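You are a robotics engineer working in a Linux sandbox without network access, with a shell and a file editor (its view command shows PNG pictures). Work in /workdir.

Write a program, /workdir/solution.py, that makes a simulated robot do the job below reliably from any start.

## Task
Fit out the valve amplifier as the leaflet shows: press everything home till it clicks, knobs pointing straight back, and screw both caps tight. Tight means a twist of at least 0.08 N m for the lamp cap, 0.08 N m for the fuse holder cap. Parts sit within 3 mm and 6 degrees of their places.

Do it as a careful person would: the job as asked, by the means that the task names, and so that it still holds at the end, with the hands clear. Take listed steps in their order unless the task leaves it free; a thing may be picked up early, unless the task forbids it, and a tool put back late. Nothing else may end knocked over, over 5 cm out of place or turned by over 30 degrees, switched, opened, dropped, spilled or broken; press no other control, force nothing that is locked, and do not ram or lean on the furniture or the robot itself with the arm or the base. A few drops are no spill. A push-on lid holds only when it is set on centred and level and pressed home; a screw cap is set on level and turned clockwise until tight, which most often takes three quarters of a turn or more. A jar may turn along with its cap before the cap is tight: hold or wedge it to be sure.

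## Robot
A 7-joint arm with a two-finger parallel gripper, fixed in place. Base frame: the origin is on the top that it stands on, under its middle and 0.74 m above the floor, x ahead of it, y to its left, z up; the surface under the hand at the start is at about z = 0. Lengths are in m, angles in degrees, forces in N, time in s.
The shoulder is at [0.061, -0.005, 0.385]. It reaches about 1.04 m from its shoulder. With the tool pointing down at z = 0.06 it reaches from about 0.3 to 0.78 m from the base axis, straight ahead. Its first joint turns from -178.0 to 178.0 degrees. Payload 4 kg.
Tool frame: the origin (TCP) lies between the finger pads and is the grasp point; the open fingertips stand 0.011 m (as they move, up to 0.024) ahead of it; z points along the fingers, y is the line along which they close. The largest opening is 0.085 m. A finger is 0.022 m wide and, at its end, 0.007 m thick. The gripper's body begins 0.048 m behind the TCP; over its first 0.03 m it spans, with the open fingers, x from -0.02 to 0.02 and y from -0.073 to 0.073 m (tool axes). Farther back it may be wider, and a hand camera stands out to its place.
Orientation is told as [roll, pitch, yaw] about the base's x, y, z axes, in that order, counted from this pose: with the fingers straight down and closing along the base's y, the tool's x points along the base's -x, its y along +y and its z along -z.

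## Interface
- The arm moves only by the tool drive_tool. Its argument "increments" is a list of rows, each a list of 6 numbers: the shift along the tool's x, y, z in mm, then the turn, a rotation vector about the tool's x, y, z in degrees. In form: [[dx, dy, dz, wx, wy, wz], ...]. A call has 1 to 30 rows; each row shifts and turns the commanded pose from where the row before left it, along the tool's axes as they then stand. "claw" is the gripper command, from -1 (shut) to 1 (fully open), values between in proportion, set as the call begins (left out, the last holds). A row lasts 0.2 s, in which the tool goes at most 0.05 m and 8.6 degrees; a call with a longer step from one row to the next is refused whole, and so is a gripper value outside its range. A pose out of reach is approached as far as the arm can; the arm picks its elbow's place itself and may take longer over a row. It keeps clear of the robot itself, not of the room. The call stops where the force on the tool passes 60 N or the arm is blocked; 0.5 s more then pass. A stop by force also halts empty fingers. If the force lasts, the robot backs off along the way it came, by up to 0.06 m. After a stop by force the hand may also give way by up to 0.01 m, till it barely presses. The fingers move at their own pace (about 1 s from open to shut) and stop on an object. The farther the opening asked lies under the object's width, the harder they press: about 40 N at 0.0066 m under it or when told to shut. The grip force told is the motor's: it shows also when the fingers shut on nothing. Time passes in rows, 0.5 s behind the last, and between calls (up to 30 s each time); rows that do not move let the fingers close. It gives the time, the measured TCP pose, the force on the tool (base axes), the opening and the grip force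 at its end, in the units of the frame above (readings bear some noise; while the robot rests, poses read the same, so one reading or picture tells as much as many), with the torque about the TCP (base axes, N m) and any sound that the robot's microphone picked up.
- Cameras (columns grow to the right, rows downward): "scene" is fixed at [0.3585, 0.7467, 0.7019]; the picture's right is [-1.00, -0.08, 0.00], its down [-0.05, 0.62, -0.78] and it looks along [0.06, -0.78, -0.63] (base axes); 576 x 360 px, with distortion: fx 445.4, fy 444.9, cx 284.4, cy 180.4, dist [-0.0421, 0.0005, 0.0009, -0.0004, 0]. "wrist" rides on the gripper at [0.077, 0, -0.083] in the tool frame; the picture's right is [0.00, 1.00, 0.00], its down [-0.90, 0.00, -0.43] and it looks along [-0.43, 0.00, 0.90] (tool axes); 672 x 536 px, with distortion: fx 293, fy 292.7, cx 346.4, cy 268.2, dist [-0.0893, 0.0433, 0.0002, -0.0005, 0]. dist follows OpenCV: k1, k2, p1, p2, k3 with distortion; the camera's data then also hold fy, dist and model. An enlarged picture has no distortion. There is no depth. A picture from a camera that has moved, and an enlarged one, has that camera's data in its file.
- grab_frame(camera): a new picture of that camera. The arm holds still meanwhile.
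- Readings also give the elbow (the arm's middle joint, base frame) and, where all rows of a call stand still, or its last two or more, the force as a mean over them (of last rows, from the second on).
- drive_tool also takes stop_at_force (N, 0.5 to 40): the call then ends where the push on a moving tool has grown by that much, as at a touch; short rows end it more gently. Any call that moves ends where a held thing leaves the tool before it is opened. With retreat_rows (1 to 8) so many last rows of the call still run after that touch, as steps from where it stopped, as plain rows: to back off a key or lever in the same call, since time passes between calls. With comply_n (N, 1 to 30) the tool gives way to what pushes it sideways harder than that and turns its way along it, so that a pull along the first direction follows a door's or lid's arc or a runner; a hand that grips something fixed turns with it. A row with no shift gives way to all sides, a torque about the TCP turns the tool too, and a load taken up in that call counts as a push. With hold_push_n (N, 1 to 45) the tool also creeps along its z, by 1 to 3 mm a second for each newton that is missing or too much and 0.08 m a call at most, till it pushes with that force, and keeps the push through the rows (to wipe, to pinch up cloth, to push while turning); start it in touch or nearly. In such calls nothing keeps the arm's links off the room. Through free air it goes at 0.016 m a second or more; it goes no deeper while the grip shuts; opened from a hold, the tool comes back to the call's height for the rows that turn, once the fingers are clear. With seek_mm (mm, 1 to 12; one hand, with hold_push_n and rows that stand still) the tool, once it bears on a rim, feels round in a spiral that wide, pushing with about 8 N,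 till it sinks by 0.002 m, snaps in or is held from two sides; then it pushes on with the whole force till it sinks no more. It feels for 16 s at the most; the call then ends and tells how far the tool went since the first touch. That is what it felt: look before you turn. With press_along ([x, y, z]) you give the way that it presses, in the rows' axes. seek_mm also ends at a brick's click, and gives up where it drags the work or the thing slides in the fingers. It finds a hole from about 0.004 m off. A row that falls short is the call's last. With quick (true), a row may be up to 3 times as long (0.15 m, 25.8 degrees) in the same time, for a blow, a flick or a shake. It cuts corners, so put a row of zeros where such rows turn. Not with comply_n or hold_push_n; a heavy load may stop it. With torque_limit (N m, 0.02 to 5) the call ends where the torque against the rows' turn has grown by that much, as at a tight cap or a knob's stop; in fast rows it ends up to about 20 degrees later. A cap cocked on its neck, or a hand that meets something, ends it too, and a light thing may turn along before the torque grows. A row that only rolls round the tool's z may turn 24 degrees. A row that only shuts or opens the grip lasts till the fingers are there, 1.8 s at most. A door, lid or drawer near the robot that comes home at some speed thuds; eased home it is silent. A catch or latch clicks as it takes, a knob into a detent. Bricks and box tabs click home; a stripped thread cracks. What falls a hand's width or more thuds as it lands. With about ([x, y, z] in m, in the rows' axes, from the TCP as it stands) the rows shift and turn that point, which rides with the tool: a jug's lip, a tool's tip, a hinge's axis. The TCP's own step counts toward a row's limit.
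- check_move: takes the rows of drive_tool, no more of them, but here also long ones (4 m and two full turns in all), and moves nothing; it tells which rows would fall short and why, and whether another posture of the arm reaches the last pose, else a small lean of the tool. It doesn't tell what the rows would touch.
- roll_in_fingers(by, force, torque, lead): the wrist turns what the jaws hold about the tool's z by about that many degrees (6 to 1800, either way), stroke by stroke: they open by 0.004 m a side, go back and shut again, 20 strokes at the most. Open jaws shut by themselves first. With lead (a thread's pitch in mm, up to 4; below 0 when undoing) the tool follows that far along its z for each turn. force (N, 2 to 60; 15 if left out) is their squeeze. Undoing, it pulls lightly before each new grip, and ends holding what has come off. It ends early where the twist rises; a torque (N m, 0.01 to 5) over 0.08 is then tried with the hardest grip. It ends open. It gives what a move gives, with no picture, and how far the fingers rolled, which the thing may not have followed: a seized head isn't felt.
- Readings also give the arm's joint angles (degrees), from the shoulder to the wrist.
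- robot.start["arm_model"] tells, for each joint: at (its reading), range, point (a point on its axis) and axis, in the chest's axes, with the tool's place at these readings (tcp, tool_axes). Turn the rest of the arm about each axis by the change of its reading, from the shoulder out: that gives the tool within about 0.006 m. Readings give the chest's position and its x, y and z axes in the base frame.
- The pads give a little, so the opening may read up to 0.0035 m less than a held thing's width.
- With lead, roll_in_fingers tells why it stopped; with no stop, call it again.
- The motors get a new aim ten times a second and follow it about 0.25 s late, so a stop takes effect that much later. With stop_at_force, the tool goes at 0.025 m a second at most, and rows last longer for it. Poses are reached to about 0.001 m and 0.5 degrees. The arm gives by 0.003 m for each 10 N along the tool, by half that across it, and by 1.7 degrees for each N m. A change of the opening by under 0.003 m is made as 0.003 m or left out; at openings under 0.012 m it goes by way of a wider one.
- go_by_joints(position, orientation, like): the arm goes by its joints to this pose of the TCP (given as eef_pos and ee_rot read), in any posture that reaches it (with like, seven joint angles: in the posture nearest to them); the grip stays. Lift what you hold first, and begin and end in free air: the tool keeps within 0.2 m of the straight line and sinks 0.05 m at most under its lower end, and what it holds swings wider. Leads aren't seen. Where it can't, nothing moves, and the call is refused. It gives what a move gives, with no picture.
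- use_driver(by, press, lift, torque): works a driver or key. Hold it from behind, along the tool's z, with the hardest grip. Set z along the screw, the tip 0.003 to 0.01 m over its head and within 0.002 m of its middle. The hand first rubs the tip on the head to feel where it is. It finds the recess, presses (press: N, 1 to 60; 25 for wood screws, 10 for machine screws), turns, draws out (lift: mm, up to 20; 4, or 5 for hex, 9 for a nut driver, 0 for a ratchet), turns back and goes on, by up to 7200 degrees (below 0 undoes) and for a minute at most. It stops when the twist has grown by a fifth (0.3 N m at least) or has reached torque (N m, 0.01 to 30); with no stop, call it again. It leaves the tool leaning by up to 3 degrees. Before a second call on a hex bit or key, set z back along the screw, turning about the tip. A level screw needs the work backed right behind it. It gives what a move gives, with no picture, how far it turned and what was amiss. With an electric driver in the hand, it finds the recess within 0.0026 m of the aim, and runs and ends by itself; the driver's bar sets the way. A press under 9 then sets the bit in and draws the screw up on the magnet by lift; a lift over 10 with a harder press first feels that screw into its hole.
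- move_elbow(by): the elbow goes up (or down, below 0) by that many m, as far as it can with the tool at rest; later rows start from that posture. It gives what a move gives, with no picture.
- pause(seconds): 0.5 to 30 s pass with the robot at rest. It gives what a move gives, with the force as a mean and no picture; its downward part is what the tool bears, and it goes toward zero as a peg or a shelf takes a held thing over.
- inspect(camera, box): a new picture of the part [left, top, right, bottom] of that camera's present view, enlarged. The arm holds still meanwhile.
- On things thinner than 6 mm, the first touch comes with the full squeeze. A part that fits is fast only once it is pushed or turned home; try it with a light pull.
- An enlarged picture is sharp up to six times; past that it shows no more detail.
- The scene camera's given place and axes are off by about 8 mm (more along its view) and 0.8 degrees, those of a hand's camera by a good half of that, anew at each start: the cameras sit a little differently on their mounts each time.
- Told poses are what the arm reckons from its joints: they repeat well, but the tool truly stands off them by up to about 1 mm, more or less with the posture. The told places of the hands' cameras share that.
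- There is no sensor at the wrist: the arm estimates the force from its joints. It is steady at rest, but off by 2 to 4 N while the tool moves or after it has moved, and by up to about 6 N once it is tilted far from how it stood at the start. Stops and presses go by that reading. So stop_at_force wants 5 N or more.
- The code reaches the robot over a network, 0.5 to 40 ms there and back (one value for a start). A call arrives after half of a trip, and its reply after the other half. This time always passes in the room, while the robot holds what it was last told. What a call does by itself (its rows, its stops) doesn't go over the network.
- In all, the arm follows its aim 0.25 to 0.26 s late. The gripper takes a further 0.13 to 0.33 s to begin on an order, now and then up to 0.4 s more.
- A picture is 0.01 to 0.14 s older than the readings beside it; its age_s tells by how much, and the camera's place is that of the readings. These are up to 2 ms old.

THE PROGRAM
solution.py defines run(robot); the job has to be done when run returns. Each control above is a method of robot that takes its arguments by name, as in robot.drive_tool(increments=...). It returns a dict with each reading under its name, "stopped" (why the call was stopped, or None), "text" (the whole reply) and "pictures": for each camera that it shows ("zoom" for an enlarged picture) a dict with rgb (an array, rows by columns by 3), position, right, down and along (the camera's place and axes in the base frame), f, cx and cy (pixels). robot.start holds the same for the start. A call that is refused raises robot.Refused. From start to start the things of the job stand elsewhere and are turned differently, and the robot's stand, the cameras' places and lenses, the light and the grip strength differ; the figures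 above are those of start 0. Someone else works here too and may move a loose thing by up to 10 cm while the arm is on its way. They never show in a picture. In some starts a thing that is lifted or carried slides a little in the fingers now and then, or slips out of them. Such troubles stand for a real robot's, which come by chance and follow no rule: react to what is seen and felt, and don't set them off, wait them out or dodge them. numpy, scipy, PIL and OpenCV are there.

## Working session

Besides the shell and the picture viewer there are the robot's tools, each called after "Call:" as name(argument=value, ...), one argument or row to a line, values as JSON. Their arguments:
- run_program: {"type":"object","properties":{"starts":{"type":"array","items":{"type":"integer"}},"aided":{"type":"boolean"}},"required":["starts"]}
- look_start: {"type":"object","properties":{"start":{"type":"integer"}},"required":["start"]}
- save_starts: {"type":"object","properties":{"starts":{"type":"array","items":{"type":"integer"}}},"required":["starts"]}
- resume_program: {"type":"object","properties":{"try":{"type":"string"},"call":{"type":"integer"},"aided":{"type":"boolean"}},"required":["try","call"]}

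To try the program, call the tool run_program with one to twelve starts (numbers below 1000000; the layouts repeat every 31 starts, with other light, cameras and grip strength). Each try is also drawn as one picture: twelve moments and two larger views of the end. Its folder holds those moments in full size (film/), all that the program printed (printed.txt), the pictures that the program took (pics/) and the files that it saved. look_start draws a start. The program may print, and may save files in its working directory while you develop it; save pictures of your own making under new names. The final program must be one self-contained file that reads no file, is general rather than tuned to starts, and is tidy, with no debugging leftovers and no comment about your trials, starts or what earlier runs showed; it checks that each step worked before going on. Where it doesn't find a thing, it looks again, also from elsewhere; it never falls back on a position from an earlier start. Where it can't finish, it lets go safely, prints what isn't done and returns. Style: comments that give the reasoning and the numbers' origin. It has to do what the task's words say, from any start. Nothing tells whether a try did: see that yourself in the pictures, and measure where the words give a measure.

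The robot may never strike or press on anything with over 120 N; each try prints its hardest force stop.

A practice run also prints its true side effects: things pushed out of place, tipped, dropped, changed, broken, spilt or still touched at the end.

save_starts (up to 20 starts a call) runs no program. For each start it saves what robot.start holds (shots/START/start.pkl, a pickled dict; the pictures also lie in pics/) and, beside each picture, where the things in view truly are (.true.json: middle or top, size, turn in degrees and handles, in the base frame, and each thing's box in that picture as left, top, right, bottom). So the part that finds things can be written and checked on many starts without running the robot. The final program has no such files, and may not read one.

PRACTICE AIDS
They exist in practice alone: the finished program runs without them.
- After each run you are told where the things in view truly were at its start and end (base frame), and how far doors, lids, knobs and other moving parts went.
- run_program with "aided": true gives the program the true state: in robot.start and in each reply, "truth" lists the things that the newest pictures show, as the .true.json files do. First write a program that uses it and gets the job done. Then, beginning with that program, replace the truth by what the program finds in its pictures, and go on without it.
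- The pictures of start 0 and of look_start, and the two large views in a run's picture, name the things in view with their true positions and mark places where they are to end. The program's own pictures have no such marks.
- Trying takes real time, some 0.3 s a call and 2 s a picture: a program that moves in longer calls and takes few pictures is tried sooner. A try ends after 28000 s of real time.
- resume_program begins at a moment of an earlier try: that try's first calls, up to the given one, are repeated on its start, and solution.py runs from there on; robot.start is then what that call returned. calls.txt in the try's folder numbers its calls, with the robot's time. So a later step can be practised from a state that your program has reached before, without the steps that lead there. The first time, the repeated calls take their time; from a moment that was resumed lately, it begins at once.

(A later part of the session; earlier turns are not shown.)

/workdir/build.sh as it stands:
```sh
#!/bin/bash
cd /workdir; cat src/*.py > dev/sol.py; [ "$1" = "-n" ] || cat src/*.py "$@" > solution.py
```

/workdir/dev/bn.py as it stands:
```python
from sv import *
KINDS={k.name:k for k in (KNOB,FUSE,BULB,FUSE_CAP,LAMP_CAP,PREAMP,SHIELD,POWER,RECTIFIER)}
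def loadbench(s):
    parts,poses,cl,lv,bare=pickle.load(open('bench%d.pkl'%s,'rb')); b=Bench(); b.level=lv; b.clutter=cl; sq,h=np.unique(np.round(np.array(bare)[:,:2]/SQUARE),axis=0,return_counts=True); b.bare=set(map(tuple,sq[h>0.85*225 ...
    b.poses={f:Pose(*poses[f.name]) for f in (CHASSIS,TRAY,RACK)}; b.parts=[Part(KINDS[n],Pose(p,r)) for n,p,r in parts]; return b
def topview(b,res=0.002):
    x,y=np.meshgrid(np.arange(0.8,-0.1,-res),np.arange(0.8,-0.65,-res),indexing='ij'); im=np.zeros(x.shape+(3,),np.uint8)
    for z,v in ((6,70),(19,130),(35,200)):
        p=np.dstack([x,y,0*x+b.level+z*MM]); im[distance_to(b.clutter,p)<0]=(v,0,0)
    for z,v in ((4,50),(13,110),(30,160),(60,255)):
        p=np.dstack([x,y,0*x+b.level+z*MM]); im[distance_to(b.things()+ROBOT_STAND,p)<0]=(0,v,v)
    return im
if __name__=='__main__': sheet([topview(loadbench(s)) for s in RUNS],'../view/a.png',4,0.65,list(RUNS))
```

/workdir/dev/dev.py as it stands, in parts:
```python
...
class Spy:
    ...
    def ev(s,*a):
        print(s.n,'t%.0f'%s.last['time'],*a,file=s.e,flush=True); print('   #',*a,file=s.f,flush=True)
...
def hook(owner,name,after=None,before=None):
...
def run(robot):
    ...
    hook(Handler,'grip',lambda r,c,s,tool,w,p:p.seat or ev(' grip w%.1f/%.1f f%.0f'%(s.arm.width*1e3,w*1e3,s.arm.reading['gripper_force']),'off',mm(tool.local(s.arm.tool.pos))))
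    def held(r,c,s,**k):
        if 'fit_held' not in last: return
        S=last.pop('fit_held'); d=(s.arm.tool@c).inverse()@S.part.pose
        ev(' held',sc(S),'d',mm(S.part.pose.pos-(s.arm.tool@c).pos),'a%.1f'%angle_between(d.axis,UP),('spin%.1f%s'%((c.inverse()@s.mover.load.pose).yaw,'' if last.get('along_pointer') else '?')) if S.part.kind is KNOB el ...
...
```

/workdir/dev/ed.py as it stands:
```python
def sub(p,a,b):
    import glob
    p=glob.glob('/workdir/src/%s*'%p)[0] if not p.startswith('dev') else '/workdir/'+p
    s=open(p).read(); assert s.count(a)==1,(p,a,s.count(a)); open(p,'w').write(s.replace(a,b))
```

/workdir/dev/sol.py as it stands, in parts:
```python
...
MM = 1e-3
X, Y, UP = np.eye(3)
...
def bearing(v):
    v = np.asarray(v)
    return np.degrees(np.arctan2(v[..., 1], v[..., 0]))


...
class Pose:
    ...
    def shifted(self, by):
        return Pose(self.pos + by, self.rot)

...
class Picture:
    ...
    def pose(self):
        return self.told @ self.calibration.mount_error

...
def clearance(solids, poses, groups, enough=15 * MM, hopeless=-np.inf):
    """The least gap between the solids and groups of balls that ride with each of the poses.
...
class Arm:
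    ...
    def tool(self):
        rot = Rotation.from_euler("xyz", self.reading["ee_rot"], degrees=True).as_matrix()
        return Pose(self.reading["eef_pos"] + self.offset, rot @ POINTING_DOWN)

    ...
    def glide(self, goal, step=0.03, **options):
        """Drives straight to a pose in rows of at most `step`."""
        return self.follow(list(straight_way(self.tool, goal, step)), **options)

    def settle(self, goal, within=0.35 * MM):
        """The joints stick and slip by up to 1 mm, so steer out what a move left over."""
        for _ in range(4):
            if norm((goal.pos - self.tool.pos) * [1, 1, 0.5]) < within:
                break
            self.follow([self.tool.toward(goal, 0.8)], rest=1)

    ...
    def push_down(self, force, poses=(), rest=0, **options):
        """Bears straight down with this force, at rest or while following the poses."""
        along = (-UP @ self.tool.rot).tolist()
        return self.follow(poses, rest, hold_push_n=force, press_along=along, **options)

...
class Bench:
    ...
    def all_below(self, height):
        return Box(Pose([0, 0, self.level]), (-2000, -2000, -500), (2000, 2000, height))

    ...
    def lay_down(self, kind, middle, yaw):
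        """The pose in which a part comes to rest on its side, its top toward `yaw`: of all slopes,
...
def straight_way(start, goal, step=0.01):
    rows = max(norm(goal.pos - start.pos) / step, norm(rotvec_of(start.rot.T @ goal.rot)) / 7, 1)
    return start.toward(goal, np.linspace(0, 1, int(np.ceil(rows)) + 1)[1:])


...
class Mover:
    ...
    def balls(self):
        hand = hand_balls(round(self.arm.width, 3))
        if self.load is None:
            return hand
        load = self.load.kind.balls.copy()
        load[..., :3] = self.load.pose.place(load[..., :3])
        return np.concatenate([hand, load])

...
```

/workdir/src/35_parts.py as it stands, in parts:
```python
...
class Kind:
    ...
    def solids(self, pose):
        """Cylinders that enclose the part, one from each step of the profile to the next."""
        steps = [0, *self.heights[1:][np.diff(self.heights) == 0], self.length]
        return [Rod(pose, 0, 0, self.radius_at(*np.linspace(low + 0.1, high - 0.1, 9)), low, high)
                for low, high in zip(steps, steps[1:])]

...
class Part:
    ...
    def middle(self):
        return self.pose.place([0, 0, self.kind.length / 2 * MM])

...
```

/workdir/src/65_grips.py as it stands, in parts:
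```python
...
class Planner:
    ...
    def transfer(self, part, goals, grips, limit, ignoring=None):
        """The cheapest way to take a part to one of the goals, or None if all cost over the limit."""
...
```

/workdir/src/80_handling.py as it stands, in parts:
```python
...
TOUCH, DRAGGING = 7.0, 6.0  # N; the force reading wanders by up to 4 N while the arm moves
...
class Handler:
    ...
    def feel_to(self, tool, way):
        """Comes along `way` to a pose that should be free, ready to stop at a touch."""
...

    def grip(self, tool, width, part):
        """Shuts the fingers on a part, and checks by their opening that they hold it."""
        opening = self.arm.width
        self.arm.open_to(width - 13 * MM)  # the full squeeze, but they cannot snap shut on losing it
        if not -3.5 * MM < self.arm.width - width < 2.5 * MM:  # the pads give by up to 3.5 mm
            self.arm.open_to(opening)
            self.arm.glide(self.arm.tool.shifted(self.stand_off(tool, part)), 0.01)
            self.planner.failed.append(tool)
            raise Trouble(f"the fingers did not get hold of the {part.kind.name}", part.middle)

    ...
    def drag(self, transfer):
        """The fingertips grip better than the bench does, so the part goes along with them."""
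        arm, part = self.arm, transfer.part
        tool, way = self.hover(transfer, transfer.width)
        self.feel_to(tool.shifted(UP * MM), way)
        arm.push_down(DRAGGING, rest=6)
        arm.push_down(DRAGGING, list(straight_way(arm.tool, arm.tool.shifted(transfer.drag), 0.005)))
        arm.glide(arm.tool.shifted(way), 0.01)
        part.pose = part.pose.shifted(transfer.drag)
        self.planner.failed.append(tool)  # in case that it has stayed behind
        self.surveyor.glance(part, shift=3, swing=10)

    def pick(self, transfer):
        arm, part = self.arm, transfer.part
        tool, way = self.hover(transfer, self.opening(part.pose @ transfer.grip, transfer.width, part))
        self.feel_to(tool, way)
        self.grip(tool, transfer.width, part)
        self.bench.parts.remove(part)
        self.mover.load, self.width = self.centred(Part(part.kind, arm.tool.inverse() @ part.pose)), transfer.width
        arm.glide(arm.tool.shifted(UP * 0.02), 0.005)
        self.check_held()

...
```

```bash
cd /workdir/dev; python3 - <<'E'
from ed import sub
sub('80','''    def grip(self, tool, width, part):
''','''    def sound(self, tool, part):
        """A slim part that lies there leaves the fingertips no room for the 1 mm that heights are
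        off, so they feel for what it lies on. Corrects the part's height and the hand's."""
        arm, bench, hand = self.arm, self.bench, self.mover.balls()
        ground = bench.all_below((bench.ground(part.middle) - bench.level) / MM)
        gap = clearance([ground], tool[None], hand)[0]
        if gap > 4.5 * MM or clearance(bench.solids(part), tool.shifted(-UP * gap)[None], hand)[0] < -0.1 * MM:
            return
        arm.glide(tool.shifted(-UP * (gap + 4 * MM)), 1.5 * MM, stop_at_force=TOUCH)
        error = np.clip(arm.tool.pos[2] + gap - tool.pos[2], -2.5 * MM, 2.5 * MM)
        resting = bench.lay_down(part.kind, part.middle, bearing(part.pose.axis))
        rise = Part(part.kind, resting).middle[2] + error - part.middle[2]
        part.pose = part.pose.shifted(UP * rise)
        # A little deeper than planned is surer, but the tips reach out by 0.4 mm as they shut.
        arm.settle(tool.shifted(UP * max(rise - MM, error - gap + 0.4 * MM)))

    def grip(self, tool, width, part):
''')
sub('80','''        self.feel_to(tool, way)
        self.grip(tool, transfer.width, part)
''','''        self.feel_to(tool, way)
        if part.lying:
            self.sound(tool, part)
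        self.grip(tool, transfer.width, part)
''')
sub('80','''        arm.push_down(DRAGGING, list(straight_way(arm.tool, arm.tool.shifted(transfer.drag), 0.005)))
''','''        rows = straight_way(arm.tool, arm.tool.shifted(transfer.drag), 0.004)
        arm.push_down(DRAGGING, list(rows), stop_at_force=15)
''')
sub('dev/dev.py',"    def held(r,c,s,**k):","    hook(Handler,'sound',lambda r,c,s,tool,p:ev(' sound dz%.1f tool%.1f'%((p.middle[2]-c)*1e3,(s.arm.tool.pos[2]-tool.pos[2])*1e3)),lambda s,tool,p:p.middle[2])\n    def held(r,c,s,**k):")
E
cd ..; grep -h NOCROSS -B2 -A2 runs/022_*/ev.txt | cut -c1-200; sed -n '/^696 /,/^706 /p' runs/022_start22/log.txt | cut -c1-220
```

```text
249 t367 == seat 6 fuse
249 t367 PLAN fuse (44 -248 24) up2 c1.7 a22 h28 tilt21 -> seat cpu4
250 t372  NOCROSS (45.8 -249.8 99.0) tilt21 [-92.  43.   5. 124.  -9.  34.   0.] [ -48.   66.  -76.  133. -115.  -70.  120.]
250 t372  NOCROSS (45.8 -249.8 99.0) tilt21 [-96.  43.   0. 124.  -4.  34.  -6.] [ -48.   66.  -76.  133. -115.  -70.  120.]
255 t395  glance fuse 78/29 d (0.2 -2.3 -0.0) a0.0 z8.3  T(-0.0 -0.7 0.3)/0 
259 t400  grip w6.5/6.0 f38 off (0.2 -0.2 -0.4)
--
719 t1136  glance shield 58/89 d (-2.9 -0.8 -0.0) a0.2 z22.0  T(-1.0 0.5 0.3)/89 
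723 t1141  grip w27.5/29.0 f40 off (-0.1 0.8 0.2)
724 t1143  NOCROSS (429.6 20.0 173.2) tilt52 [-28.  57. -11.  89. -23.  78. -28.] [-109.   56.    1.  134.   80.  -38.   18.]
724 t1143  NOCROSS (429.6 20.0 173.2) tilt52 [-21.  56.   0.  89. -30.  81. -21.] [-109.   56.    1.  134.   80.  -38.   18.]
731 t1162  held 63/81 d (-0.3 2.0 1.0) a1.1  TAKEN T(0.8 0.3 0.8)/1
732 t1162  refit s0.52 (1.4 1.2 0.0) 0.20
--
747 t1188  glance shield 73/96 d (-0.7 0.5 0.0) a0.5 z22.1  T(-0.1 1.2 0.6)/89 
751 t1193  grip w27.5/29.0 f40 off (0.3 0.2 -0.4)
756 t1210  NOCROSS (369.3 11.5 163.4) tilt68 [ 55.  67. -11. 141.  84.  73. -31.] [ -4.  74. -86. 145.  80. 115.  -4.]
759 t1212  NOCROSS (369.3 11.5 163.4) tilt68 [ 60.  66.  -5. 142.  84.  67. -30.] [ -5.  70. -86. 145.  80. 112.  -3.]
763 t1225  held 55/62 d (-0.4 0.1 0.1) a0.2  TAKEN T(-1.6 3.2 0.7)/1
764 t1225  refit s0.59 (0.7 -2.2 0.0) -0.22
--
263 t396 == seat 7 bulb
263 t396 PLAN bulb (196 -205 12) LY-29/88 c12.3 a90 h30 tilt2 -> lay cpu3
264 t400  NOCROSS (210.6 -213.2 76.1) tilt2 [ -56.   42.    0.  143. -173.    7. -160.] [ 11.  30.  -7. 139.   6.  29.  -6.]
264 t400  NOCROSS (210.6 -213.2 76.1) tilt2 [ -56.   42.    0.  143. -173.    7. -160.] [ 11.  30.  -7. 139.   6.  29.  -6.]
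266 t408  NOCROSS (210.6 -213.2 76.1) tilt2 [ -56.   42.    0.  143. -173.    7. -160.] [-52.  15.   3.  98.  -1.  67.   1.]
266 t408 TROUBLE the arm did not arrive
267 t410 PLAN bulb (196 -205 12) LY-29/88 c12.3 a75 h13 tilt32 -> lay cpu3
--
655 t1020  glance preamp valve 83/54 d (-1.0 0.8 -0.1) a0.5 z9.9  T(-0.0 0.2 0.0)/90 
659 t1026  grip w20.4/21.0 f43 off (-0.1 -0.6 0.7)
660 t1027  NOCROSS (263.8 219.2 129.5) tilt52 [ 88.  55. -11. 136.  79.  58. 165.] [ 83.  86.  -7.  26.  18. 104.  16.]
664 t1042  held 85/89 d (-3.1 0.4 -1.3) a3.8  TAKEN T(-0.5 0.1 -0.3)/1
665 t1042  refit s0.77 (0.6 -0.9 0.0) -0.19
--
697 t1099 == seat 14 shield
697 t1099 PLAN shield (361 -108 22) LY93/90 c4.2 a68 h40 tilt22 -> seat cpu1
698 t1100  NOCROSS (361.0 -90.5 81.6) tilt22 [  1.  45.  -5. 135. -91. -26.  -1.] [ 60.  34.   7. 114.  -7.  33.  11.]
698 t1100  NOCROSS (361.0 -90.5 81.6) tilt22 [  1.  45.  -5. 135. -91. -26.  -1.] [ 60.  34.   7. 114.  -7.  33.  11.]
700 t1108  NOCROSS (361.0 -90.5 81.6) tilt22 [  1.  45.  -5. 135. -91. -26.  -1.] [-16.  15.   1.  98.  -0.  67.   1.]
700 t1108 TROUBLE the arm did not arrive
701 t1110 PLAN shield (361 -108 22) LY93/90 c4.8 a68 h28 tilt22 -> seat cpu1
702 t1112  NOCROSS (361.6 -102.5 81.6) tilt22 [ -1.  45.  -5. 135. -89. -26.  -0.] [-16.  15.   1.  98.  -0.  67.   1.]
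702 t1112  NOCROSS (361.6 -102.5 81.6) tilt22 [ -1.  45.  -5. 135. -89. -26.  -0.] [-16.  15.   1.  98.  -0.  67.   1.]
703 t1114  NOCROSS (361.6 -102.5 81.6) tilt22 [ -1.  45.  -5. 135. -89. -26.  -0.] [-17.  15.   2.  98.  -1.  67.   1.]
703 t1114 TROUBLE the arm did not arrive
704 t1116 PLAN shield (517 -195 13) LY98/90 c4.2 a90 h36 tilt0 -> lay cpu1
696 drive incre=7 t 1099.0 [285.0, 327.9, 160.9] [0, -1, -120] F [0.4, 1.3, 0.6] Tz -0.03 w 41.4 0 q [60, 34, 7, 114, -7, 33, 12]  
697 inspect
   #  glance shield 88/84 d (-0.2 -0.7 -1.3) a0.2 z51.0  T(0.6 -0.4 -1.0)/0 
   # == seat 14 shield
   # PLAN shield (361 -108 22) LY93/90 c4.2 a68 h40 tilt22 -> seat cpu1
698 drive incre=1 claw=-0.04 t 1100.4 [285.0, 327.9, 160.8] [0, -1, -120] F [0.4, 1.3, 0.4] Tz -0.02 w 41.4 0 q [60, 34, 7, 114, -7, 33, 11]  
   #  NOCROSS (361.0 -90.5 81.6) tilt22 [  1.  45.  -5. 135. -91. -26.  -1.] [ 60.  34.   7. 114.  -7.  33.  11.]
   #  NOCROSS (361.0 -90.5 81.6) tilt22 [  1.  45.  -5. 135. -91. -26.  -1.] [ 60.  34.   7. 114.  -7.  33.  11.]
699 drive incre=10 t 1104.1 [285.0, 327.9, 360.2] [0, -1, -120] F [1.8, 1.4, 0.1] Tz 0.11 w 41.4 0 q [61, 15, 8, 98, -2, 68, 7]  
700 go_by  t 1108.3 [442.0, -115.2, 360.0] [0, 0, 164] F [0.3, 0.4, -0.5] Tz 0.07 w 41.4 0 q [-16, 15, 1, 98, 0, 67, 1]  
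   #  NOCROSS (361.0 -90.5 81.6) tilt22 [  1.  45.  -5. 135. -91. -26.  -1.] [-16.  15.   1.  98.  -0.  67.   1.]
   # TROUBLE the arm did not arrive
701 drive incre=1 claw=1.0 t 1110.3 [441.9, -115.4, 359.9] [0, 0, 164] F [0.2, 0.2, -0.4] Tz 0.06 w 85.1 0 q [-16, 15, 1, 98, 0, 67, 1]  
   # PLAN shield (361 -108 22) LY93/90 c4.8 a68 h28 tilt22 -> seat cpu1
702 drive incre=1 claw=-0.04 t 1112.5 [441.9, -115.4, 359.9] [0, 0, 164] F [0.3, 0.2, -0.3] Tz 0.07 w 40.7 0 q [-16, 15, 1, 98, 0, 67, 1]  
   #  NOCROSS (361.6 -102.5 81.6) tilt22 [ -1.  45.  -5. 135. -89. -26.  -0.] [-16.  15.   1.  98.  -0.  67.   1.]
   #  NOCROSS (361.6 -102.5 81.6) tilt22 [ -1.  45.  -5. 135. -89. -26.  -0.] [-16.  15.   1.  98.  -0.  67.   1.]
703 go_by  t 1114.2 [437.3, -128.5, 359.8] [0, 0, 161] F [1.5, 1.2, -1.0] Tz 0.11 w 40.7 0 q [-17, 15, 2, 98, -1, 67, 1]  
   #  NOCROSS (361.6 -102.5 81.6) tilt22 [ -1.  45.  -5. 135. -89. -26.  -0.] [-17.  15.   2.  98.  -1.  67.   1.]
   # TROUBLE the arm did not arrive
704 drive incre=1 claw=1.0 t 1116.2 [437.4, -128.6, 359.6] [0, 0, 161] F [1.7, 1.2, -1.0] Tz 0.11 w 85.1 0 q [-17, 15, 2, 98, -1, 67, 1]  
   # PLAN shield (517 -195 13) LY98/90 c4.2 a90 h36 tilt0 -> lay cpu1
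705 drive incre=1 claw=-0.04 t 1118.9 [437.4, -128.6, 359.7] [0, 0, 161] F [1.5, 1.1, -0.9] Tz 0.12 w 41.1 0 q [-17, 15, 2, 98, -1, 67, 1]  
706 drive incre=10 t 1121.6 [516.5, -190.3, 105.0] [0, 0, 98] F [0.1, 1.1, 0.6] Tz 0.01 w 41.1 0 q [-15, 48, 13, 97, -16, 37, -45]  
```

```bash
cd /workdir/dev; python3 - <<'E'
from ed import sub
sub('20','''            + (np.minimum(q[..., 5] + 30, 0) / 50) ** 2  # rows rarely bend the wrist far backward
''','''            # Rows rarely bend the wrist backward by much, nor backward and aside at once.
            + (np.minimum(q[..., 5] + 30, 0) / 50) ** 2 + (q[..., 5] < 0) * (q[..., 4] / 65) ** 2
''')
E
cd ..; ./build.sh dev/dev.py; cd dev; ls ../runs/022_start28/*.pkl | head -30 | xargs -n1 basename | tr '\n' ' '; ls ../runs/022_start22/s0*.pkl ../runs/022_start17/s0*.pkl;  (timeout 500 python3 p2.py 22:28/p0252 22:22/$(ls ../runs/022_start22/s0*.pkl | head -1 | xargs basename | cut -c1-5) > /tmp/a.txt 2>&1 &  timeout 500 python3 p2.py 22:17/$(ls ../runs/022_start17/s0*.pkl | head -1 | xargs basename | cut -c1-5) 22:9/$(ls ../runs/022_start9/s0*.pkl | head -1 | xargs basename | cut -c1-5) > /tmp/b.txt 2>&1; wait); cat /tmp/a.txt /tmp/b.txt
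```

```text
end.pkl p0252.pkl p0259.pkl p0285.pkl p0327.pkl p0368.pkl p0411.pkl p0423.pkl p0441.pkl p0478.pkl p0515.pkl p0554.pkl p0620.pkl s0096.pkl s0285.pkl s0327.pkl s0368.pkl s0411.pkl s0478.pkl s0515.pkl s0554.pkl s0620.pkl s0632.pkl t0257.pkl t0267.pkl t0297.pkl t0338.pkl t0380.pkl t0451.pkl t0488.pkl ../runs/022_start17/s0126.pkl
../runs/022_start17/s0638.pkl
../runs/022_start17/s0762.pkl
../runs/022_start22/s0107.pkl
../runs/022_start22/s0332.pkl
Traceback (most recent call last):
  File "/workdir/dev/p2.py", line 27, in <module>
    simulate(b,s)
    ~~~~~~~~^^^^^
  File "/workdir/dev/p2.py", line 21, in simulate
    if len(out)>1 or not T or T.cost>show: print(name,SEATS.index(seat),' | '.join(out),flush=True)
                         ^
UnboundLocalError: cannot access local variable 'T' where it is not associated with a value
22:17/s0126 7 bulb* c7.8 a90 h22 tilt2 -> lay t3 | bulb* c5.4 a30 h14 tilt58 -> seat t2
22:17/s0126 11 preamp valve* c4.9 a52 h38 tilt37 -> seat t1
22:17/s0126 12 preamp valve* c7.7 a90 h10 tilt15 -> lay t3 | preamp valve* c3.7 a37 h31 tilt53 -> seat t0
22:17/s0126 15 shield* c4.1 a90 h36 tilt1 -> lay t1 | shield* c2.3 a37 h36 tilt53 -> seat t0
22:9/s0105 5 knob c4.2 a22 h14 tilt22 -> seat t0
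22:9/s0105 7 bulb* c5.7 a30 h14 tilt60 -> seat t2
22:9/s0105 12 preamp valve* c5.6 END a90 h27 tilt1 -> lay t2 | preamp valve* c3.9 a45 h38 tilt45 -> seat t0
22:9/s0105 15 shield* c4.3 a45 h40 tilt44 -> seat t1
22:9/s0105 18 rectifier* c6.2 a90 h85 tilt2 -> lay t2 | rectifier* c1.9 a37 h46 tilt55 -> seat t0
```

```bash
cd /workdir/dev; sed -i 's/    for seat in SEATS:\n        out=\[\]/XX/; s/        out=\[\]$/        out=[]\n        if b.occupant(seat): continue/' p2.py; (timeout 500 python3 p2.py 22:28/p0252 22:22/s0107 > /tmp/a.txt 2>&1 ); cat /tmp/a.txt
```

```text
22:28/p0252 7 bulb* c15.7 END a90 h14 tilt1 -> lay t3 | bulb* c6.3 a45 h14 tilt43 -> seat t2
22:28/p0252 12 preamp valve* c9.3 END a90 h28 tilt8 -> lay t2 | preamp valve* c3.8 a45 h38 tilt45 -> seat t0
22:22/s0107 7 bulb* c7.9 a90 h12 tilt1 -> lay t3 | bulb* c6.0 a37 h14 tilt50 -> seat t2
22:22/s0107 12 preamp valve* c7.9 END a90 h28 tilt8 -> lay t2 | preamp valve* c3.3 a37 h31 tilt53 -> seat t0
22:22/s0107 14 shield* c4.4 a68 h40 tilt22 -> seat t1
22:22/s0107 15 shield* c4.2 a90 h36 tilt0 -> lay t1 | shield* c1.8 a37 h32 tilt53 -> seat t0
```

Call:
run_program(
  starts=[28,2,3,4,6,7,8,11],
  aided=true,
)

```text
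start 28: the program ran to its end; ended at 1836 s after 1294 calls; force stops 0; side effects: none; picture: runs/023_start28/film.png
truly, at the start (base frame, m): amplifier chassis middle [0.28, 0.21, 0.057], turned -90.0 degrees; preamp valve middle [0.238, 0.582, 0.041], turned -90.0 degrees; valve shield middle [0.369, -0.054, 0.022], turned 150.0 degrees; preamp valve middle [0.238, 0.522, 0.041], turned -90.0 degrees; valve shield middle [0.348, -0.115, 0.039], turned -90.0 degrees; preamp valve middle [0.226, 0.417, 0.011], turned 166.0 degrees; valve shield middle [0.348, -0.18, 0.039], turned -90.0 degrees; power valve middle [0.3, 0.582, 0.05], turned -90.0 degrees; power valve middle [0.3, 0.522, 0.05], turned -90.0 degrees; rectifier valve middle [0.3, 0.462, 0.055], turned -90.0 degrees; amplifier knob middle [0.298, -0.047, 0.017], turned -70.0 degrees; amplifier knob middle [0.298, -0.109, 0.017], turned -125.0 degrees; amplifier knob middle [0.298, -0.171, 0.017], turned -40.0 degrees; amplifier knob middle [0.255, -0.059, 0.017], turned -100.0 degrees; amplifier knob middle [0.255, -0.121, 0.017], turned -60.0 degrees; amplifier knob middle [0.255, -0.183, 0.017], turned -145.0 degrees
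truly, at the end (base frame, m): amplifier chassis middle [0.28, 0.21, 0.057], turned -90.0 degrees; preamp valve middle [0.238, 0.582, 0.041], turned -90.0 degrees; valve shield middle [0.367, -0.051, 0.022], turned 130.0 degrees; preamp valve middle [0.238, 0.522, 0.041], turned -90.0 degrees; valve shield middle [0.348, -0.115, 0.039], turned -90.0 degrees; preamp valve middle [0.226, 0.417, 0.011], turned 166.0 degrees; valve shield middle [0.348, -0.18, 0.039], turned -90.0 degrees; power valve middle [0.3, 0.582, 0.05], turned -90.0 degrees; power valve middle [0.3, 0.522, 0.05], turned -90.0 degrees; rectifier valve middle [0.3, 0.462, 0.055], turned -90.0 degrees; amplifier knob middle [0.212, 0.145, 0.064], turned -91.0 degrees; amplifier knob middle [0.212, 0.365, 0.064], turned -90.0 degrees; amplifier knob middle [0.212, 0.277, 0.064], turned -91.0 degrees; amplifier knob middle [0.212, 0.189, 0.064], turned -90.0 degrees; amplifier knob middle [0.212, 0.321, 0.064], turned -90.0 degrees; amplifier knob middle [0.212, 0.233, 0.064], turned -92.0 degrees
done 7 t1836 cpu156 calls 1294 rss 545 0 troubles

start 2: the program ran to its end; ended at 2064 s after 1180 calls; force stops 0; side effects: none; picture: runs/023_start2/film.png
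truly, at the start (base frame, m): amplifier chassis middle [0.274, 0.21, 0.057], turned -88.0 degrees; preamp valve middle [0.238, 0.582, 0.041], turned -90.0 degrees; valve shield middle [0.35, -0.021, 0.022], turned -178.0 degrees; preamp valve middle [0.189, 0.516, 0.01], turned -162.0 degrees; valve shield middle [0.34, -0.118, 0.039], turned -94.0 degrees; preamp valve middle [0.238, 0.462, 0.041], turned -90.0 degrees; valve shield middle [0.336, -0.182, 0.039], turned -94.0 degrees; power valve middle [0.3, 0.582, 0.05], turned -90.0 degrees; power valve middle [0.3, 0.522, 0.05], turned -90.0 degrees; rectifier valve middle [0.3, 0.462, 0.055], turned -90.0 degrees; amplifier knob middle [0.295, -0.046, 0.017], turned -74.0 degrees; amplifier knob middle [0.291, -0.108, 0.017], turned -129.0 degrees; amplifier knob middle [0.287, -0.17, 0.017], turned -44.0 degrees; amplifier knob middle [0.252, -0.055, 0.017], turned -104.0 degrees; amplifier knob middle [0.247, -0.117, 0.017], turned -64.0 degrees; amplifier knob middle [0.243, -0.179, 0.017], turned -149.0 degrees
truly, at the end (base frame, m): amplifier chassis middle [0.274, 0.21, 0.057], turned -88.0 degrees; valve shield middle [0.151, 0.449, 0.031], turned 166.0 degrees; preamp valve middle [0.27, 0.25, 0.081], turned -13.0 degrees; valve shield middle [0.266, 0.36, 0.083], turned -28.0 degrees; valve shield middle [0.268, 0.304, 0.085], turned 7.0 degrees; power valve middle [0.3, 0.582, 0.05], turned -90.0 degrees; power valve middle [0.3, 0.522, 0.05], turned -90.0 degrees; rectifier valve middle [0.3, 0.462, 0.055], turned -90.0 degrees; amplifier knob middle [0.208, 0.142, 0.064], turned -88.0 degrees; amplifier knob middle [0.202, 0.318, 0.064], turned -89.0 degrees; amplifier knob middle [0.203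, 0.274, 0.064], turned -88.0 degrees; amplifier knob middle [0.2, 0.362, 0.064], turned -88.0 degrees; lamp cap middle [0.21, 0.092, 0.073], turned -43.0 degrees; fuse holder cap middle [0.212, 0.045, 0.079], turned -43.0 degrees; valve stand middle [0.27, 0.522, 0.01], turned -90.0 degrees; patch plug middle [0.198, 0.666, 0.011], turned -90.0 degrees
done 14 t2064 cpu92 calls 1180 rss 479 9 troubles 382:the bulb is not where it should be | 809:the shield is not where it should be | 883:the shield is not where it should be

start 3: the program ran to its end; ended at 359 s after 378 calls; force stops 0; side effects: none; picture: runs/023_start3/film.png
truly, at the start (base frame, m): amplifier chassis middle [0.27, 0.267, 0.057], turned -92.0 degrees; preamp valve middle [0.226, 0.634, 0.041], turned -83.0 degrees; valve shield middle [0.348, 0.0, 0.039], turned -90.0 degrees; preamp valve middle [0.232, 0.574, 0.041], turned -83.0 degrees; valve shield middle [0.347, -0.052, 0.022], turned 127.0 degrees; preamp valve middle [0.239, 0.515, 0.041], turned -83.0 degrees; valve shield middle [0.362, -0.113, 0.022], turned -110.0 degrees; power valve middle [0.287, 0.641, 0.05], turned -83.0 degrees; power valve middle [0.294, 0.582, 0.05], turned -83.0 degrees; rectifier valve middle [0.301, 0.522, 0.055], turned -83.0 degrees; amplifier knob middle [0.298, 0.003, 0.017], turned -70.0 degrees; amplifier knob middle [0.298, -0.059, 0.017], turned -125.0 degrees; amplifier knob middle [0.298, -0.121, 0.017], turned -40.0 degrees; amplifier knob middle [0.255, -0.009, 0.017], turned -100.0 degrees; amplifier knob middle [0.255, -0.071, 0.017], turned -60.0 degrees; amplifier knob middle [0.255, -0.133, 0.017], turned -145.0 degrees
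truly, at the end (base frame, m): amplifier chassis middle [0.27, 0.267, 0.057], turned -92.0 degrees; mains fuse middle [0.208, -0.095, 0.024], turned -90.0 degrees; preamp valve middle [0.226, 0.634, 0.041], turned -83.0 degrees; valve shield middle [0.348, 0.0, 0.039], turned -90.0 degrees; preamp valve middle [0.232, 0.574, 0.041], turned -83.0 degrees; valve shield middle [0.347, -0.052, 0.022], turned 127.0 degrees; preamp valve middle [0.239, 0.515, 0.041], turned -83.0 degrees; valve shield middle [0.362, -0.113, 0.022], turned -110.0 degrees; power valve middle [0.287, 0.641, 0.05], turned -83.0 degrees; power valve middle [0.294, 0.582, 0.05], turned -83.0 degrees; rectifier valve middle [0.301, 0.522, 0.055], turned -83.0 degrees; amplifier knob middle [0.298, 0.003, 0.017], turned -70.0 degrees; amplifier knob middle [0.298, -0.059, 0.017], turned -125.0 degrees; amplifier knob middle [0.298, -0.121, 0.017], turned -40.0 degrees; amplifier knob middle [0.255, -0.009, 0.017], turned -100.0 degrees; amplifier knob middle [0.255, -0.071, 0.017], turned -60.0 degrees
done 0 t358 cpu39 calls 378 rss 374 12 troubles 259:the arm did not arrive | 268:the arm did not arrive | 280:the arm did not arrive

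start 4: the program ran to its end; ended at 1107 s after 717 calls; force stops 0; side effects: none; picture: runs/023_start4/film.png
truly, at the start (base frame, m): amplifier chassis middle [0.355, -0.035, 0.057], turned -136.0 degrees; preamp valve middle [0.572, 0.253, 0.041], turned -133.0 degrees; valve shield middle [0.211, -0.281, 0.039], turned -135.0 degrees; preamp valve middle [0.531, 0.209, 0.041], turned -133.0 degrees; valve shield middle [0.165, -0.327, 0.039], turned -135.0 degrees; preamp valve middle [0.458, 0.203, 0.011], turned 24.0 degrees; valve shield middle [0.119, -0.373, 0.039], turned -135.0 degrees; power valve middle [0.618, 0.211, 0.05], turned -133.0 degrees; power valve middle [0.576, 0.167, 0.05], turned -133.0 degrees; rectifier valve middle [0.535, 0.123, 0.055], turned -133.0 degrees; amplifier knob middle [0.177, -0.244, 0.017], turned -115.0 degrees; amplifier knob middle [0.134, -0.288, 0.017], turned -170.0 degrees; amplifier knob middle [0.09, -0.332, 0.017], turned -85.0 degrees; amplifier knob middle [0.139, -0.222, 0.017], turned -145.0 degrees; amplifier knob middle [0.095, -0.266, 0.017], turned -105.0 degrees; amplifier knob middle [0.051, -0.31, 0.017], turned 170.0 degrees
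truly, at the end (base frame, m): amplifier chassis middle [0.356, -0.035, 0.057], turned -136.0 degrees; valve shield middle [0.423, 0.033, 0.083], turned 59.0 degrees; valve shield middle [0.462, 0.071, 0.083], turned -77.0 degrees; valve shield middle [0.383, -0.006, 0.083], turned -61.0 degrees; power valve middle [0.291, -0.094, 0.094], turned -151.0 degrees; power valve middle [0.336, -0.051, 0.094], turned -166.0 degrees; rectifier valve middle [0.246, -0.137, 0.099], turned 149.0 degrees; amplifier knob middle [0.262, -0.031, 0.064], turned -136.0 degrees; amplifier knob middle [0.388, 0.091, 0.064], turned -136.0 degrees; amplifier knob middle [0.325, 0.03, 0.064], turned -134.0 degrees; amplifier knob middle [0.293, 0.0, 0.064], turned -136.0 degrees; amplifier knob middle [0.42, 0.122, 0.064], turned -137.0 degrees; amplifier knob middle [0.357, 0.061, 0.064], turned -135.0 degrees; lamp cap middle [0.225, -0.065, 0.073], turned -76.0 degrees; fuse holder cap middle [0.192, -0.098, 0.079], turned -76.0 degrees; knob board middle [0.117, -0.279, 0.01], turned -135.0 degrees
done 19 t1107 cpu53 calls 717 rss 436 0 troubles

start 6: the program ran to its end; ended at 2754 s after 1705 calls; force stops 0; side effects: none; picture: runs/023_start6/film.png
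truly, at the start (base frame, m): amplifier chassis middle [0.287, 0.262, 0.057], turned -91.0 degrees; mains fuse middle [0.208, -0.095, 0.024], turned -90.0 degrees; preamp valve middle [0.238, 0.632, 0.041], turned -90.0 degrees; valve shield middle [0.354, 0.042, 0.02], turned 142.0 degrees; preamp valve middle [0.19, 0.541, 0.011], turned -97.0 degrees; valve shield middle [0.365, -0.02, 0.022], turned -80.0 degrees; preamp valve middle [0.238, 0.512, 0.041], turned -90.0 degrees; valve shield middle [0.36, -0.154, 0.022], turned -91.0 degrees; power valve middle [0.3, 0.632, 0.05], turned -90.0 degrees; power valve middle [0.3, 0.572, 0.05], turned -90.0 degrees; rectifier valve middle [0.3, 0.512, 0.055], turned -90.0 degrees; amplifier knob middle [0.298, 0.003, 0.017], turned -70.0 degrees; amplifier knob middle [0.298, -0.059, 0.017], turned -125.0 degrees; amplifier knob middle [0.298, -0.121, 0.017], turned -40.0 degrees; amplifier knob middle [0.255, -0.009, 0.017], turned -100.0 degrees; amplifier knob middle [0.255, -0.071, 0.017], turned -60.0 degrees
truly, at the end (base frame, m): amplifier chassis middle [0.287, 0.262, 0.057], turned -91.0 degrees; valve shield middle [0.286, 0.302, 0.083], turned -4.0 degrees; valve shield middle [0.289, 0.412, 0.083], turned 118.0 degrees; valve shield middle [0.287, 0.357, 0.083], turned -47.0 degrees; power valve middle [0.283, 0.175, 0.094], turned 163.0 degrees; power valve middle [0.284, 0.237, 0.094], turned 179.0 degrees; rectifier valve middle [0.281, 0.112, 0.099], turned -107.0 degrees; amplifier knob middle [0.217, 0.199, 0.064], turned -91.0 degrees; amplifier knob middle [0.222, 0.375, 0.064], turned -91.0 degrees; amplifier knob middle [0.22, 0.331, 0.064], turned -93.0 degrees; amplifier knob middle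 [0.218, 0.243, 0.064], turned -92.0 degrees; amplifier knob middle [0.219, 0.287, 0.064], turned -92.0 degrees; amplifier knob middle [0.223, 0.419, 0.064], turned -91.0 degrees; lamp cap middle [0.216, 0.149, 0.073], turned 43.0 degrees; fuse holder cap middle [0.215, 0.102, 0.079], turned -46.0 degrees; knob board middle [0.28, -0.065, 0.01], turned -90.0 degrees
done 19 t2754 cpu181 calls 1705 rss 519 2 troubles 888:the fingers met something | 1547:the part slipped out of the fingers

start 7: the program ran to its end; ended at 168 s after 102 calls; force stops 0; side effects: none; picture: runs/023_start7/film.png
truly, at the start (base frame, m): amplifier chassis middle [0.288, 0.216, 0.057], turned -89.0 degrees; preamp valve middle [0.192, 0.599, 0.011], turned 164.0 degrees; valve shield middle [0.392, 0.0, 0.014], turned 68.0 degrees; preamp valve middle [0.238, 0.522, 0.041], turned -90.0 degrees; valve shield middle [0.372, -0.124, 0.022], turned 95.0 degrees; preamp valve middle [0.238, 0.462, 0.041], turned -90.0 degrees; valve shield middle [0.384, -0.204, 0.021], turned 18.0 degrees; power valve middle [0.3, 0.582, 0.05], turned -90.0 degrees; power valve middle [0.3, 0.522, 0.05], turned -90.0 degrees; rectifier valve middle [0.3, 0.462, 0.055], turned -90.0 degrees; amplifier knob middle [0.298, -0.047, 0.017], turned -70.0 degrees; amplifier knob middle [0.298, -0.109, 0.017], turned -125.0 degrees; amplifier knob middle [0.298, -0.171, 0.017], turned -40.0 degrees; amplifier knob middle [0.255, -0.059, 0.017], turned -100.0 degrees; amplifier knob middle [0.255, -0.121, 0.017], turned -60.0 degrees; amplifier knob middle [0.255, -0.183, 0.017], turned -145.0 degrees
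truly, at the end (base frame, m): amplifier chassis middle [0.288, 0.216, 0.057], turned -89.0 degrees; preamp valve middle [0.192, 0.599, 0.011], turned 164.0 degrees; valve shield middle [0.392, 0.0, 0.014], turned 68.0 degrees; preamp valve middle [0.238, 0.522, 0.041], turned -90.0 degrees; valve shield middle [0.372, -0.124, 0.022], turned 95.0 degrees; preamp valve middle [0.238, 0.462, 0.041], turned -90.0 degrees; valve shield middle [0.384, -0.204, 0.021], turned 18.0 degrees; power valve middle [0.3, 0.582, 0.05], turned -90.0 degrees; power valve middle [0.3, 0.522, 0.05], turned -90.0 degrees; rectifier valve middle [0.3, 0.462, 0.055], turned -90.0 degrees; amplifier knob middle [0.298, -0.047, 0.017], turned -70.0 degrees; amplifier knob middle [0.298, -0.109, 0.017], turned -125.0 degrees; amplifier knob middle [0.298, -0.171, 0.017], turned -40.0 degrees; amplifier knob middle [0.255, -0.059, 0.017], turned -100.0 degrees; amplifier knob middle [0.255, -0.121, 0.017], turned -60.0 degrees; amplifier knob middle [0.255, -0.183, 0.017], turned -145.0 degrees
done 0 t168 cpu12 calls 102 rss 157 0 troubles

start 8: the program ran to its end; ended at 1693 s after 933 calls; force stops 0; side effects: none; picture: runs/023_start8/film.png
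truly, at the start (base frame, m): amplifier chassis middle [0.287, 0.215, 0.057], turned -96.0 degrees; preamp valve middle [0.238, 0.582, 0.041], turned -90.0 degrees; valve shield middle [0.357, -0.069, 0.022], turned -157.0 degrees; preamp valve middle [0.19, 0.514, 0.011], turned 80.0 degrees; valve shield middle [0.348, -0.115, 0.039], turned -90.0 degrees; preamp valve middle [0.238, 0.462, 0.041], turned -90.0 degrees; valve shield middle [0.411, -0.199, 0.014], turned -2.0 degrees; power valve middle [0.3, 0.582, 0.05], turned -90.0 degrees; power valve middle [0.3, 0.522, 0.05], turned -90.0 degrees; rectifier valve middle [0.3, 0.462, 0.055], turned -90.0 degrees; amplifier knob middle [0.298, -0.047, 0.017], turned -70.0 degrees; amplifier knob middle [0.298, -0.109, 0.017], turned -125.0 degrees; amplifier knob middle [0.298, -0.171, 0.017], turned -40.0 degrees; amplifier knob middle [0.25, -0.08, 0.017], turned 89.0 degrees; amplifier knob middle [0.255, -0.121, 0.017], turned -60.0 degrees; amplifier knob middle [0.255, -0.183, 0.017], turned -145.0 degrees
truly, at the end (base frame, m): amplifier chassis middle [0.287, 0.215, 0.057], turned -96.0 degrees; valve shield middle [0.12, 0.421, 0.031], turned 29.0 degrees; preamp valve middle [0.289, 0.256, 0.081], turned -64.0 degrees; valve shield middle [0.3, 0.365, 0.083], turned -36.0 degrees; preamp valve middle [0.3, 0.365, 0.081], turned -81.0 degrees; valve shield middle [0.295, 0.31, 0.085], turned 56.0 degrees; power valve middle [0.3, 0.582, 0.05], turned -90.0 degrees; power valve middle [0.3, 0.522, 0.05], turned -90.0 degrees; rectifier valve middle [0.3, 0.462, 0.055], turned -90.0 degrees; amplifier knob middle [0.222, 0.245, 0.064], turned -96.0 degrees; amplifier knob middle [0.235, 0.376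, 0.064], turned -95.0 degrees; amplifier knob middle [0.226, 0.289, 0.064], turned -97.0 degrees; amplifier knob middle [0.213, 0.158, 0.064], turned -95.0 degrees; amplifier knob middle [0.231, 0.333, 0.064], turned -94.0 degrees; amplifier knob middle [0.218, 0.201, 0.064], turned -95.0 degrees; lamp cap middle [0.208, 0.108, 0.073], turned 69.0 degrees
done 14 t1693 cpu85 calls 933 rss 523 8 troubles 640:the shield is not where it should be | 695:the shield has shifted | 746:the shield does not go in

start 11: the program ran to its end; ended at 548 s after 374 calls; force stops 0; side effects: none; picture: runs/023_start11/film.png
truly, at the start (base frame, m): amplifier chassis middle [0.282, 0.212, 0.057], turned -87.0 degrees; preamp valve middle [0.172, 0.605, 0.011], turned 157.0 degrees; valve shield middle [0.348, -0.05, 0.039], turned -90.0 degrees; preamp valve middle [0.237, 0.515, 0.041], turned -93.0 degrees; valve shield middle [0.348, -0.115, 0.039], turned -90.0 degrees; preamp valve middle [0.19, 0.504, 0.01], turned 155.0 degrees; valve shield middle [0.348, -0.18, 0.039], turned -90.0 degrees; power valve middle [0.302, 0.572, 0.05], turned -93.0 degrees; power valve middle [0.299, 0.512, 0.05], turned -93.0 degrees; rectifier valve middle [0.296, 0.452, 0.055], turned -93.0 degrees; amplifier knob middle [0.298, -0.047, 0.017], turned -70.0 degrees; amplifier knob middle [0.298, -0.109, 0.017], turned -125.0 degrees; amplifier knob middle [0.298, -0.171, 0.017], turned -40.0 degrees; amplifier knob middle [0.255, -0.059, 0.017], turned -100.0 degrees; amplifier knob middle [0.255, -0.121, 0.017], turned -60.0 degrees; amplifier knob middle [0.255, -0.183, 0.017], turned -145.0 degrees
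truly, at the end (base frame, m): amplifier chassis middle [0.282, 0.212, 0.057], turned -87.0 degrees; mains fuse middle [0.222, 0.047, 0.068], turned -20.0 degrees; preamp valve middle [0.172, 0.605, 0.011], turned 157.0 degrees; valve shield middle [0.348, -0.05, 0.039], turned -90.0 degrees; preamp valve middle [0.237, 0.515, 0.041], turned -93.0 degrees; valve shield middle [0.348, -0.115, 0.039], turned -90.0 degrees; preamp valve middle [0.19, 0.504, 0.01], turned 155.0 degrees; valve shield middle [0.348, -0.18, 0.039], turned -90.0 degrees; power valve middle [0.302, 0.572, 0.05], turned -93.0 degrees; power valve middle [0.299, 0.512, 0.05], turned -93.0 degrees; rectifier valve middle [0.296, 0.452, 0.055], turned -93.0 degrees; amplifier knob middle [0.217, 0.144, 0.064], turned -86.0 degrees; amplifier knob middle [0.209, 0.319, 0.064], turned -87.0 degrees; amplifier knob middle [0.213, 0.232, 0.064], turned -87.0 degrees; amplifier knob middle [0.215, 0.188, 0.064], turned -87.0 degrees; amplifier knob middle [0.211, 0.276, 0.064], turned -88.0 degrees
done 7 t548 cpu46 calls 374 rss 435 13 troubles 274:the knob cannot be put there as it is he | 274:the knob cannot be put there as it is he | 350:the bulb cannot be put there as it is he
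```

```bash
cd /workdir; echo ---7; cut -c1-170 runs/023_start7/ev.txt | tail -15; echo ---3; cut -c1-170 runs/023_start3/ev.txt | head -32; echo ---11; cut -c1-170 runs/023_start11/ev.txt | grep -A12 -B8 -m1 TROUBLE;  cut -c1-170 runs/023_start11/ev.txt | grep -A22 "seat 7"
```

```text
---7
24 t38 calib (-0.7 -3.2 -4.4) [ 0.23  0.11 -0.63] chassis (281.4 213.6 0.0) -88.9 s0.38
48 t74 calib (-6.9 -5.7 -4.9) [-0.19  0.46  0.3 ] chassis (288.9 211.9 -0.0) -89.4 s0.33
72 t114 calib (-2.1 -5.0 -5.9) [ 0.28  0.19 -0.77] chassis (283.9 215.0 -0.1) -88.7 s0.40
98 t159 calib (0.2 -3.7 -4.4) [ 0.17 -0.15 -0.22] chassis (292.8 213.3 -0.1) -89.2 s0.27
102 t168 GAVE UP the chassis was not found
---3
24 t38 calib (0.5 0.7 -0.3) [0.1  0.03 0.13] chassis (271.3 267.0 -0.2) -91.8 s0.73
40 t55 located rack (265.2 577.8 -0.3) -83.4
40 t55 study (281.1 586.8) missing {'knob': 6, 'fuse': 1, 'bulb': 1, 'fuse cap': 1, 'lamp cap': 1, 'shield': 3}
57 t78 located tray (280.8 -65.6 -0.3) -90.0
57 t78 study (261.5 -52.9) missing {'bulb': 1, 'shield': 1}
66 t98 examine shield (362 -113 21) LY-95/90 73/76 ok T(0.8 -0.0 -0.0)/90
78 t127 examine bulb (312 -163 12) LY177/89 33/43 NO 
88 t140 examine bulb (337 -53 21) up0 25/25 NO 
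105 t156 study (271.3 267.0) missing {'bulb': 1}
109 t161  NOCROSS (-103.6 4.0 219.9) tilt20 [ 161.   17.  -11.  136.   -2.   47. -125.] [ 42.  26. -24. 138.   3.  47. 140.]
109 t161  NOCROSS (-103.6 4.0 219.9) tilt20 [ 161.   17.  -11.  136.   -2.   47. -125.] [ 42.  26. -24. 138.   3.  47. 140.]
111 t164  NOCROSS (-103.6 4.0 219.9) tilt20 [ 161.   17.  -11.  136.   -2.   47. -125.] [ 33.   1. -27. 123.  -4.  85. 150.]
111 t164  NOCROSS (-67.9 34.1 206.6) tilt30 [152.  25. -11. 134.   2.  51. 132.] [ 33.   1. -27. 123.  -4.  85. 150.]
111 t164  NOCROSS (-67.9 34.1 206.6) tilt30 [160.  24.   0. 135.  -2.  51. 138.] [ 33.   1. -27. 123.  -4.  85. 150.]
117 t188 study (13.7 24.6) missing {'bulb': 1}
117 t188  NOCROSS (129.9 476.9 224.0) tilt19 [ 69.  29.  -5. 111. -23.  29. 141.] [151.  25. -11. 134.   2.  51. 132.]
117 t188  NOCROSS (129.9 476.9 224.0) tilt19 [ 69.  29.  -5. 111. -23.  29. 141.] [151.  25. -11. 134.   2.  51. 132.]
119 t192  NOCROSS (129.9 476.9 224.0) tilt19 [ 69.  29.  -5. 111. -23.  29. 141.] [145.   4. -16. 120.  -1.  86. 136.]
121 t198  NOCROSS (59.8 544.3 220.2) tilt9 [ 85.  39.   0.  87. -11.  51.  10.] [148.  37.  60. 100. -38.  76.  84.]
123 t200  NOCROSS (59.8 544.3 220.2) tilt9 [ 85.  39.   0.  87. -11.  51.  10.] [146.  53.  80.  96. -54.  87.  84.]
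127 t203  NOCROSS (59.8 544.3 220.2) tilt9 [ 85.  39.   0.  87. -11.  51.  10.] [146.  48.  87.  86. -50.  98.  77.]
129 t204  NOCROSS (8.9 555.2 220.2) tilt9 [ 98.  49.  11.  67. -13.  73.  93.] [146.  48.  86.  86. -50.  98.  77.]
131 t205  NOCROSS (8.9 555.2 220.2) tilt9 [92. 49.  0. 67. -5. 73. 88.] [146.  48.  86.  86. -50.  98.  77.]
135 t206  NOCROSS (8.9 555.2 220.2) tilt9 [92. 49.  0. 67. -5. 73. 88.] [146.  47.  86.  85. -49.  99.  77.]
137 t207  NOCROSS (-5.0 526.4 220.7) tilt8 [108.  46.  19.  75. -13.  69. 136.] [146.  47.  86.  85. -49.  99.  77.]
139 t208  NOCROSS (-5.0 526.4 220.7) tilt8 [ 98.  45.   0.  74.   1.  68. 126.] [146.  47.  86.  85. -49.  99.  77.]
143 t210  NOCROSS (-5.0 526.4 220.7) tilt8 [ 98.  45.   0.  74.   1.  68. 126.] [145.  47.  86.  85. -49.  99.  78.]
143 t210 study (28.9 524.3) missing {'bulb': 1}
145 t211  NOCROSS (527.9 -22.5 250.7) tilt18 [ -0.  42.  11.  77. -12.  79. -31.] [145.  47.  86.  85. -49.  99.  78.]
148 t213  NOCROSS (527.9 -22.5 250.7) tilt18 [ -7.  42.   0.  77.  -6.  78. -36.] [145.  46.  87.  82. -48. 102.  76.]
151 t214  NOCROSS (527.9 -22.5 250.7) tilt18 [ -7.  42.   0.  77.  -6.  78. -36.] [145.  46.  87.  82. -48. 102.  76.]
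153 t215  NOCROSS (501.3 47.7 234.6) tilt19 [ 25.  40.  19.  87.  -0.  69. -38.] [145.  46.  87.  82. -48. 102.  76.]
---11
251 t380  refit s0.75 (0.0 0.3 -0.0) 0.03
259 t386  trued by 4.0 left 0.6
262 t390  inserted foot (0.2 -0.2 53.2) clicks 1
265 t392  glance knob 89/70 d (0.4 -0.1 -0.6) a1.4 z53.9 ptr 0.3 T(0.4 0.9 -1.1)/0 
265 t392 == seat 5 knob
265 t392 PLAN knob (297 -47 16) up0 c2.4 a15 h14 tilt15 -> seat cpu0
269 t398  glance knob 54/74 d (1.5 1.0 -0.0) a0.0 z7.4 ptr 36.0 T(0.7 0.6 -0.6)/0 
273 t403  grip w20.4/20.0 f42 off (-0.0 -0.5 -0.1)
274 t405 TROUBLE the knob cannot be put there as it is held
274 t405 TROUBLE the knob cannot be put there as it is held
277 t408  held 91/38 d (-1.4 0.3 -1.0) a1.2 spin-18.6 TAKEN T(-1.2 0.3 -1.1)/0
282 t414  glance knob 93/75 d (-0.2 -0.0 -0.0) a1.4 z-1.6 ptr -6.5 T(-0.3 0.3 -1.6)/0 
293 t429 examine knob (450 -150 7) up1 85/61 ok T(-0.5 -0.1 -1.6)/0
293 t429 PLAN knob (450 -150 7) up1 c1.2 a15 h10 tilt16 -> seat cpu0
297 t435  glance knob 94/54 d (-0.2 -0.1 -0.0) a0.1 z-1.6 ptr -7.4 T(-0.7 -0.1 -1.6)/0 
301 t440  grip w20.7/21.0 f42 off (0.0 0.3 -0.2)
305 t447  held 87/54 d (-1.8 -0.6 -1.1) a1.4 spin-0.7 TAKEN T(-2.4 0.2 -3.4)/1
306 t447  refit s0.76 (-0.3 -0.2 -0.0) -0.01
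310 t456 STOP stopped in row 2: it sank and bears again, or is held from two sides; the commanded pose is now the measured o
311 t456  trued by 0.0 left -0.5
313 t459  inserted foot (0.1 0.1 54.7) clicks 1
335 t486 == seat 7 bulb
335 t486 PLAN bulb (347 3 4) LY177/87 c13.6 END a90 h14 tilt8 -> lay cpu2
340 t497  glance bulb 59/55 d (0.1 -0.3 -0.0) a1.1 z3.7   
348 t506  sound dz-1.0 tool-2.2
349 t507  grip w27.5/27.6 f42 off (0.3 -0.6 2.1)
350 t509 TROUBLE the bulb cannot be put there as it is held
350 t509 TROUBLE the bulb cannot be put there as it is held
350 t509 TROUBLE the bulb cannot be put there as it is held
350 t509 TROUBLE the bulb cannot be put there as it is held
350 t509 TROUBLE the bulb cannot be put there as it is held
350 t509 TROUBLE the bulb cannot be put there as it is held
350 t509 TROUBLE the bulb cannot be put there as it is held
350 t509 TROUBLE the bulb cannot be put there as it is held
350 t509 TROUBLE the bulb cannot be put there as it is held
350 t509 TROUBLE the bulb cannot be put there as it is held
350 t509 TROUBLE the bulb cannot be put there as it is held
350 t509 GAVE UP gave up on the bulb
354 t518  glance bulb 25/35 d (-2.1 -2.5 -0.1) a8.7 z3.0   FAIL
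373 t547  glance5 bulb 71/81 d (-0.8 -2.9 0.9) a11.5 z3.9   
```

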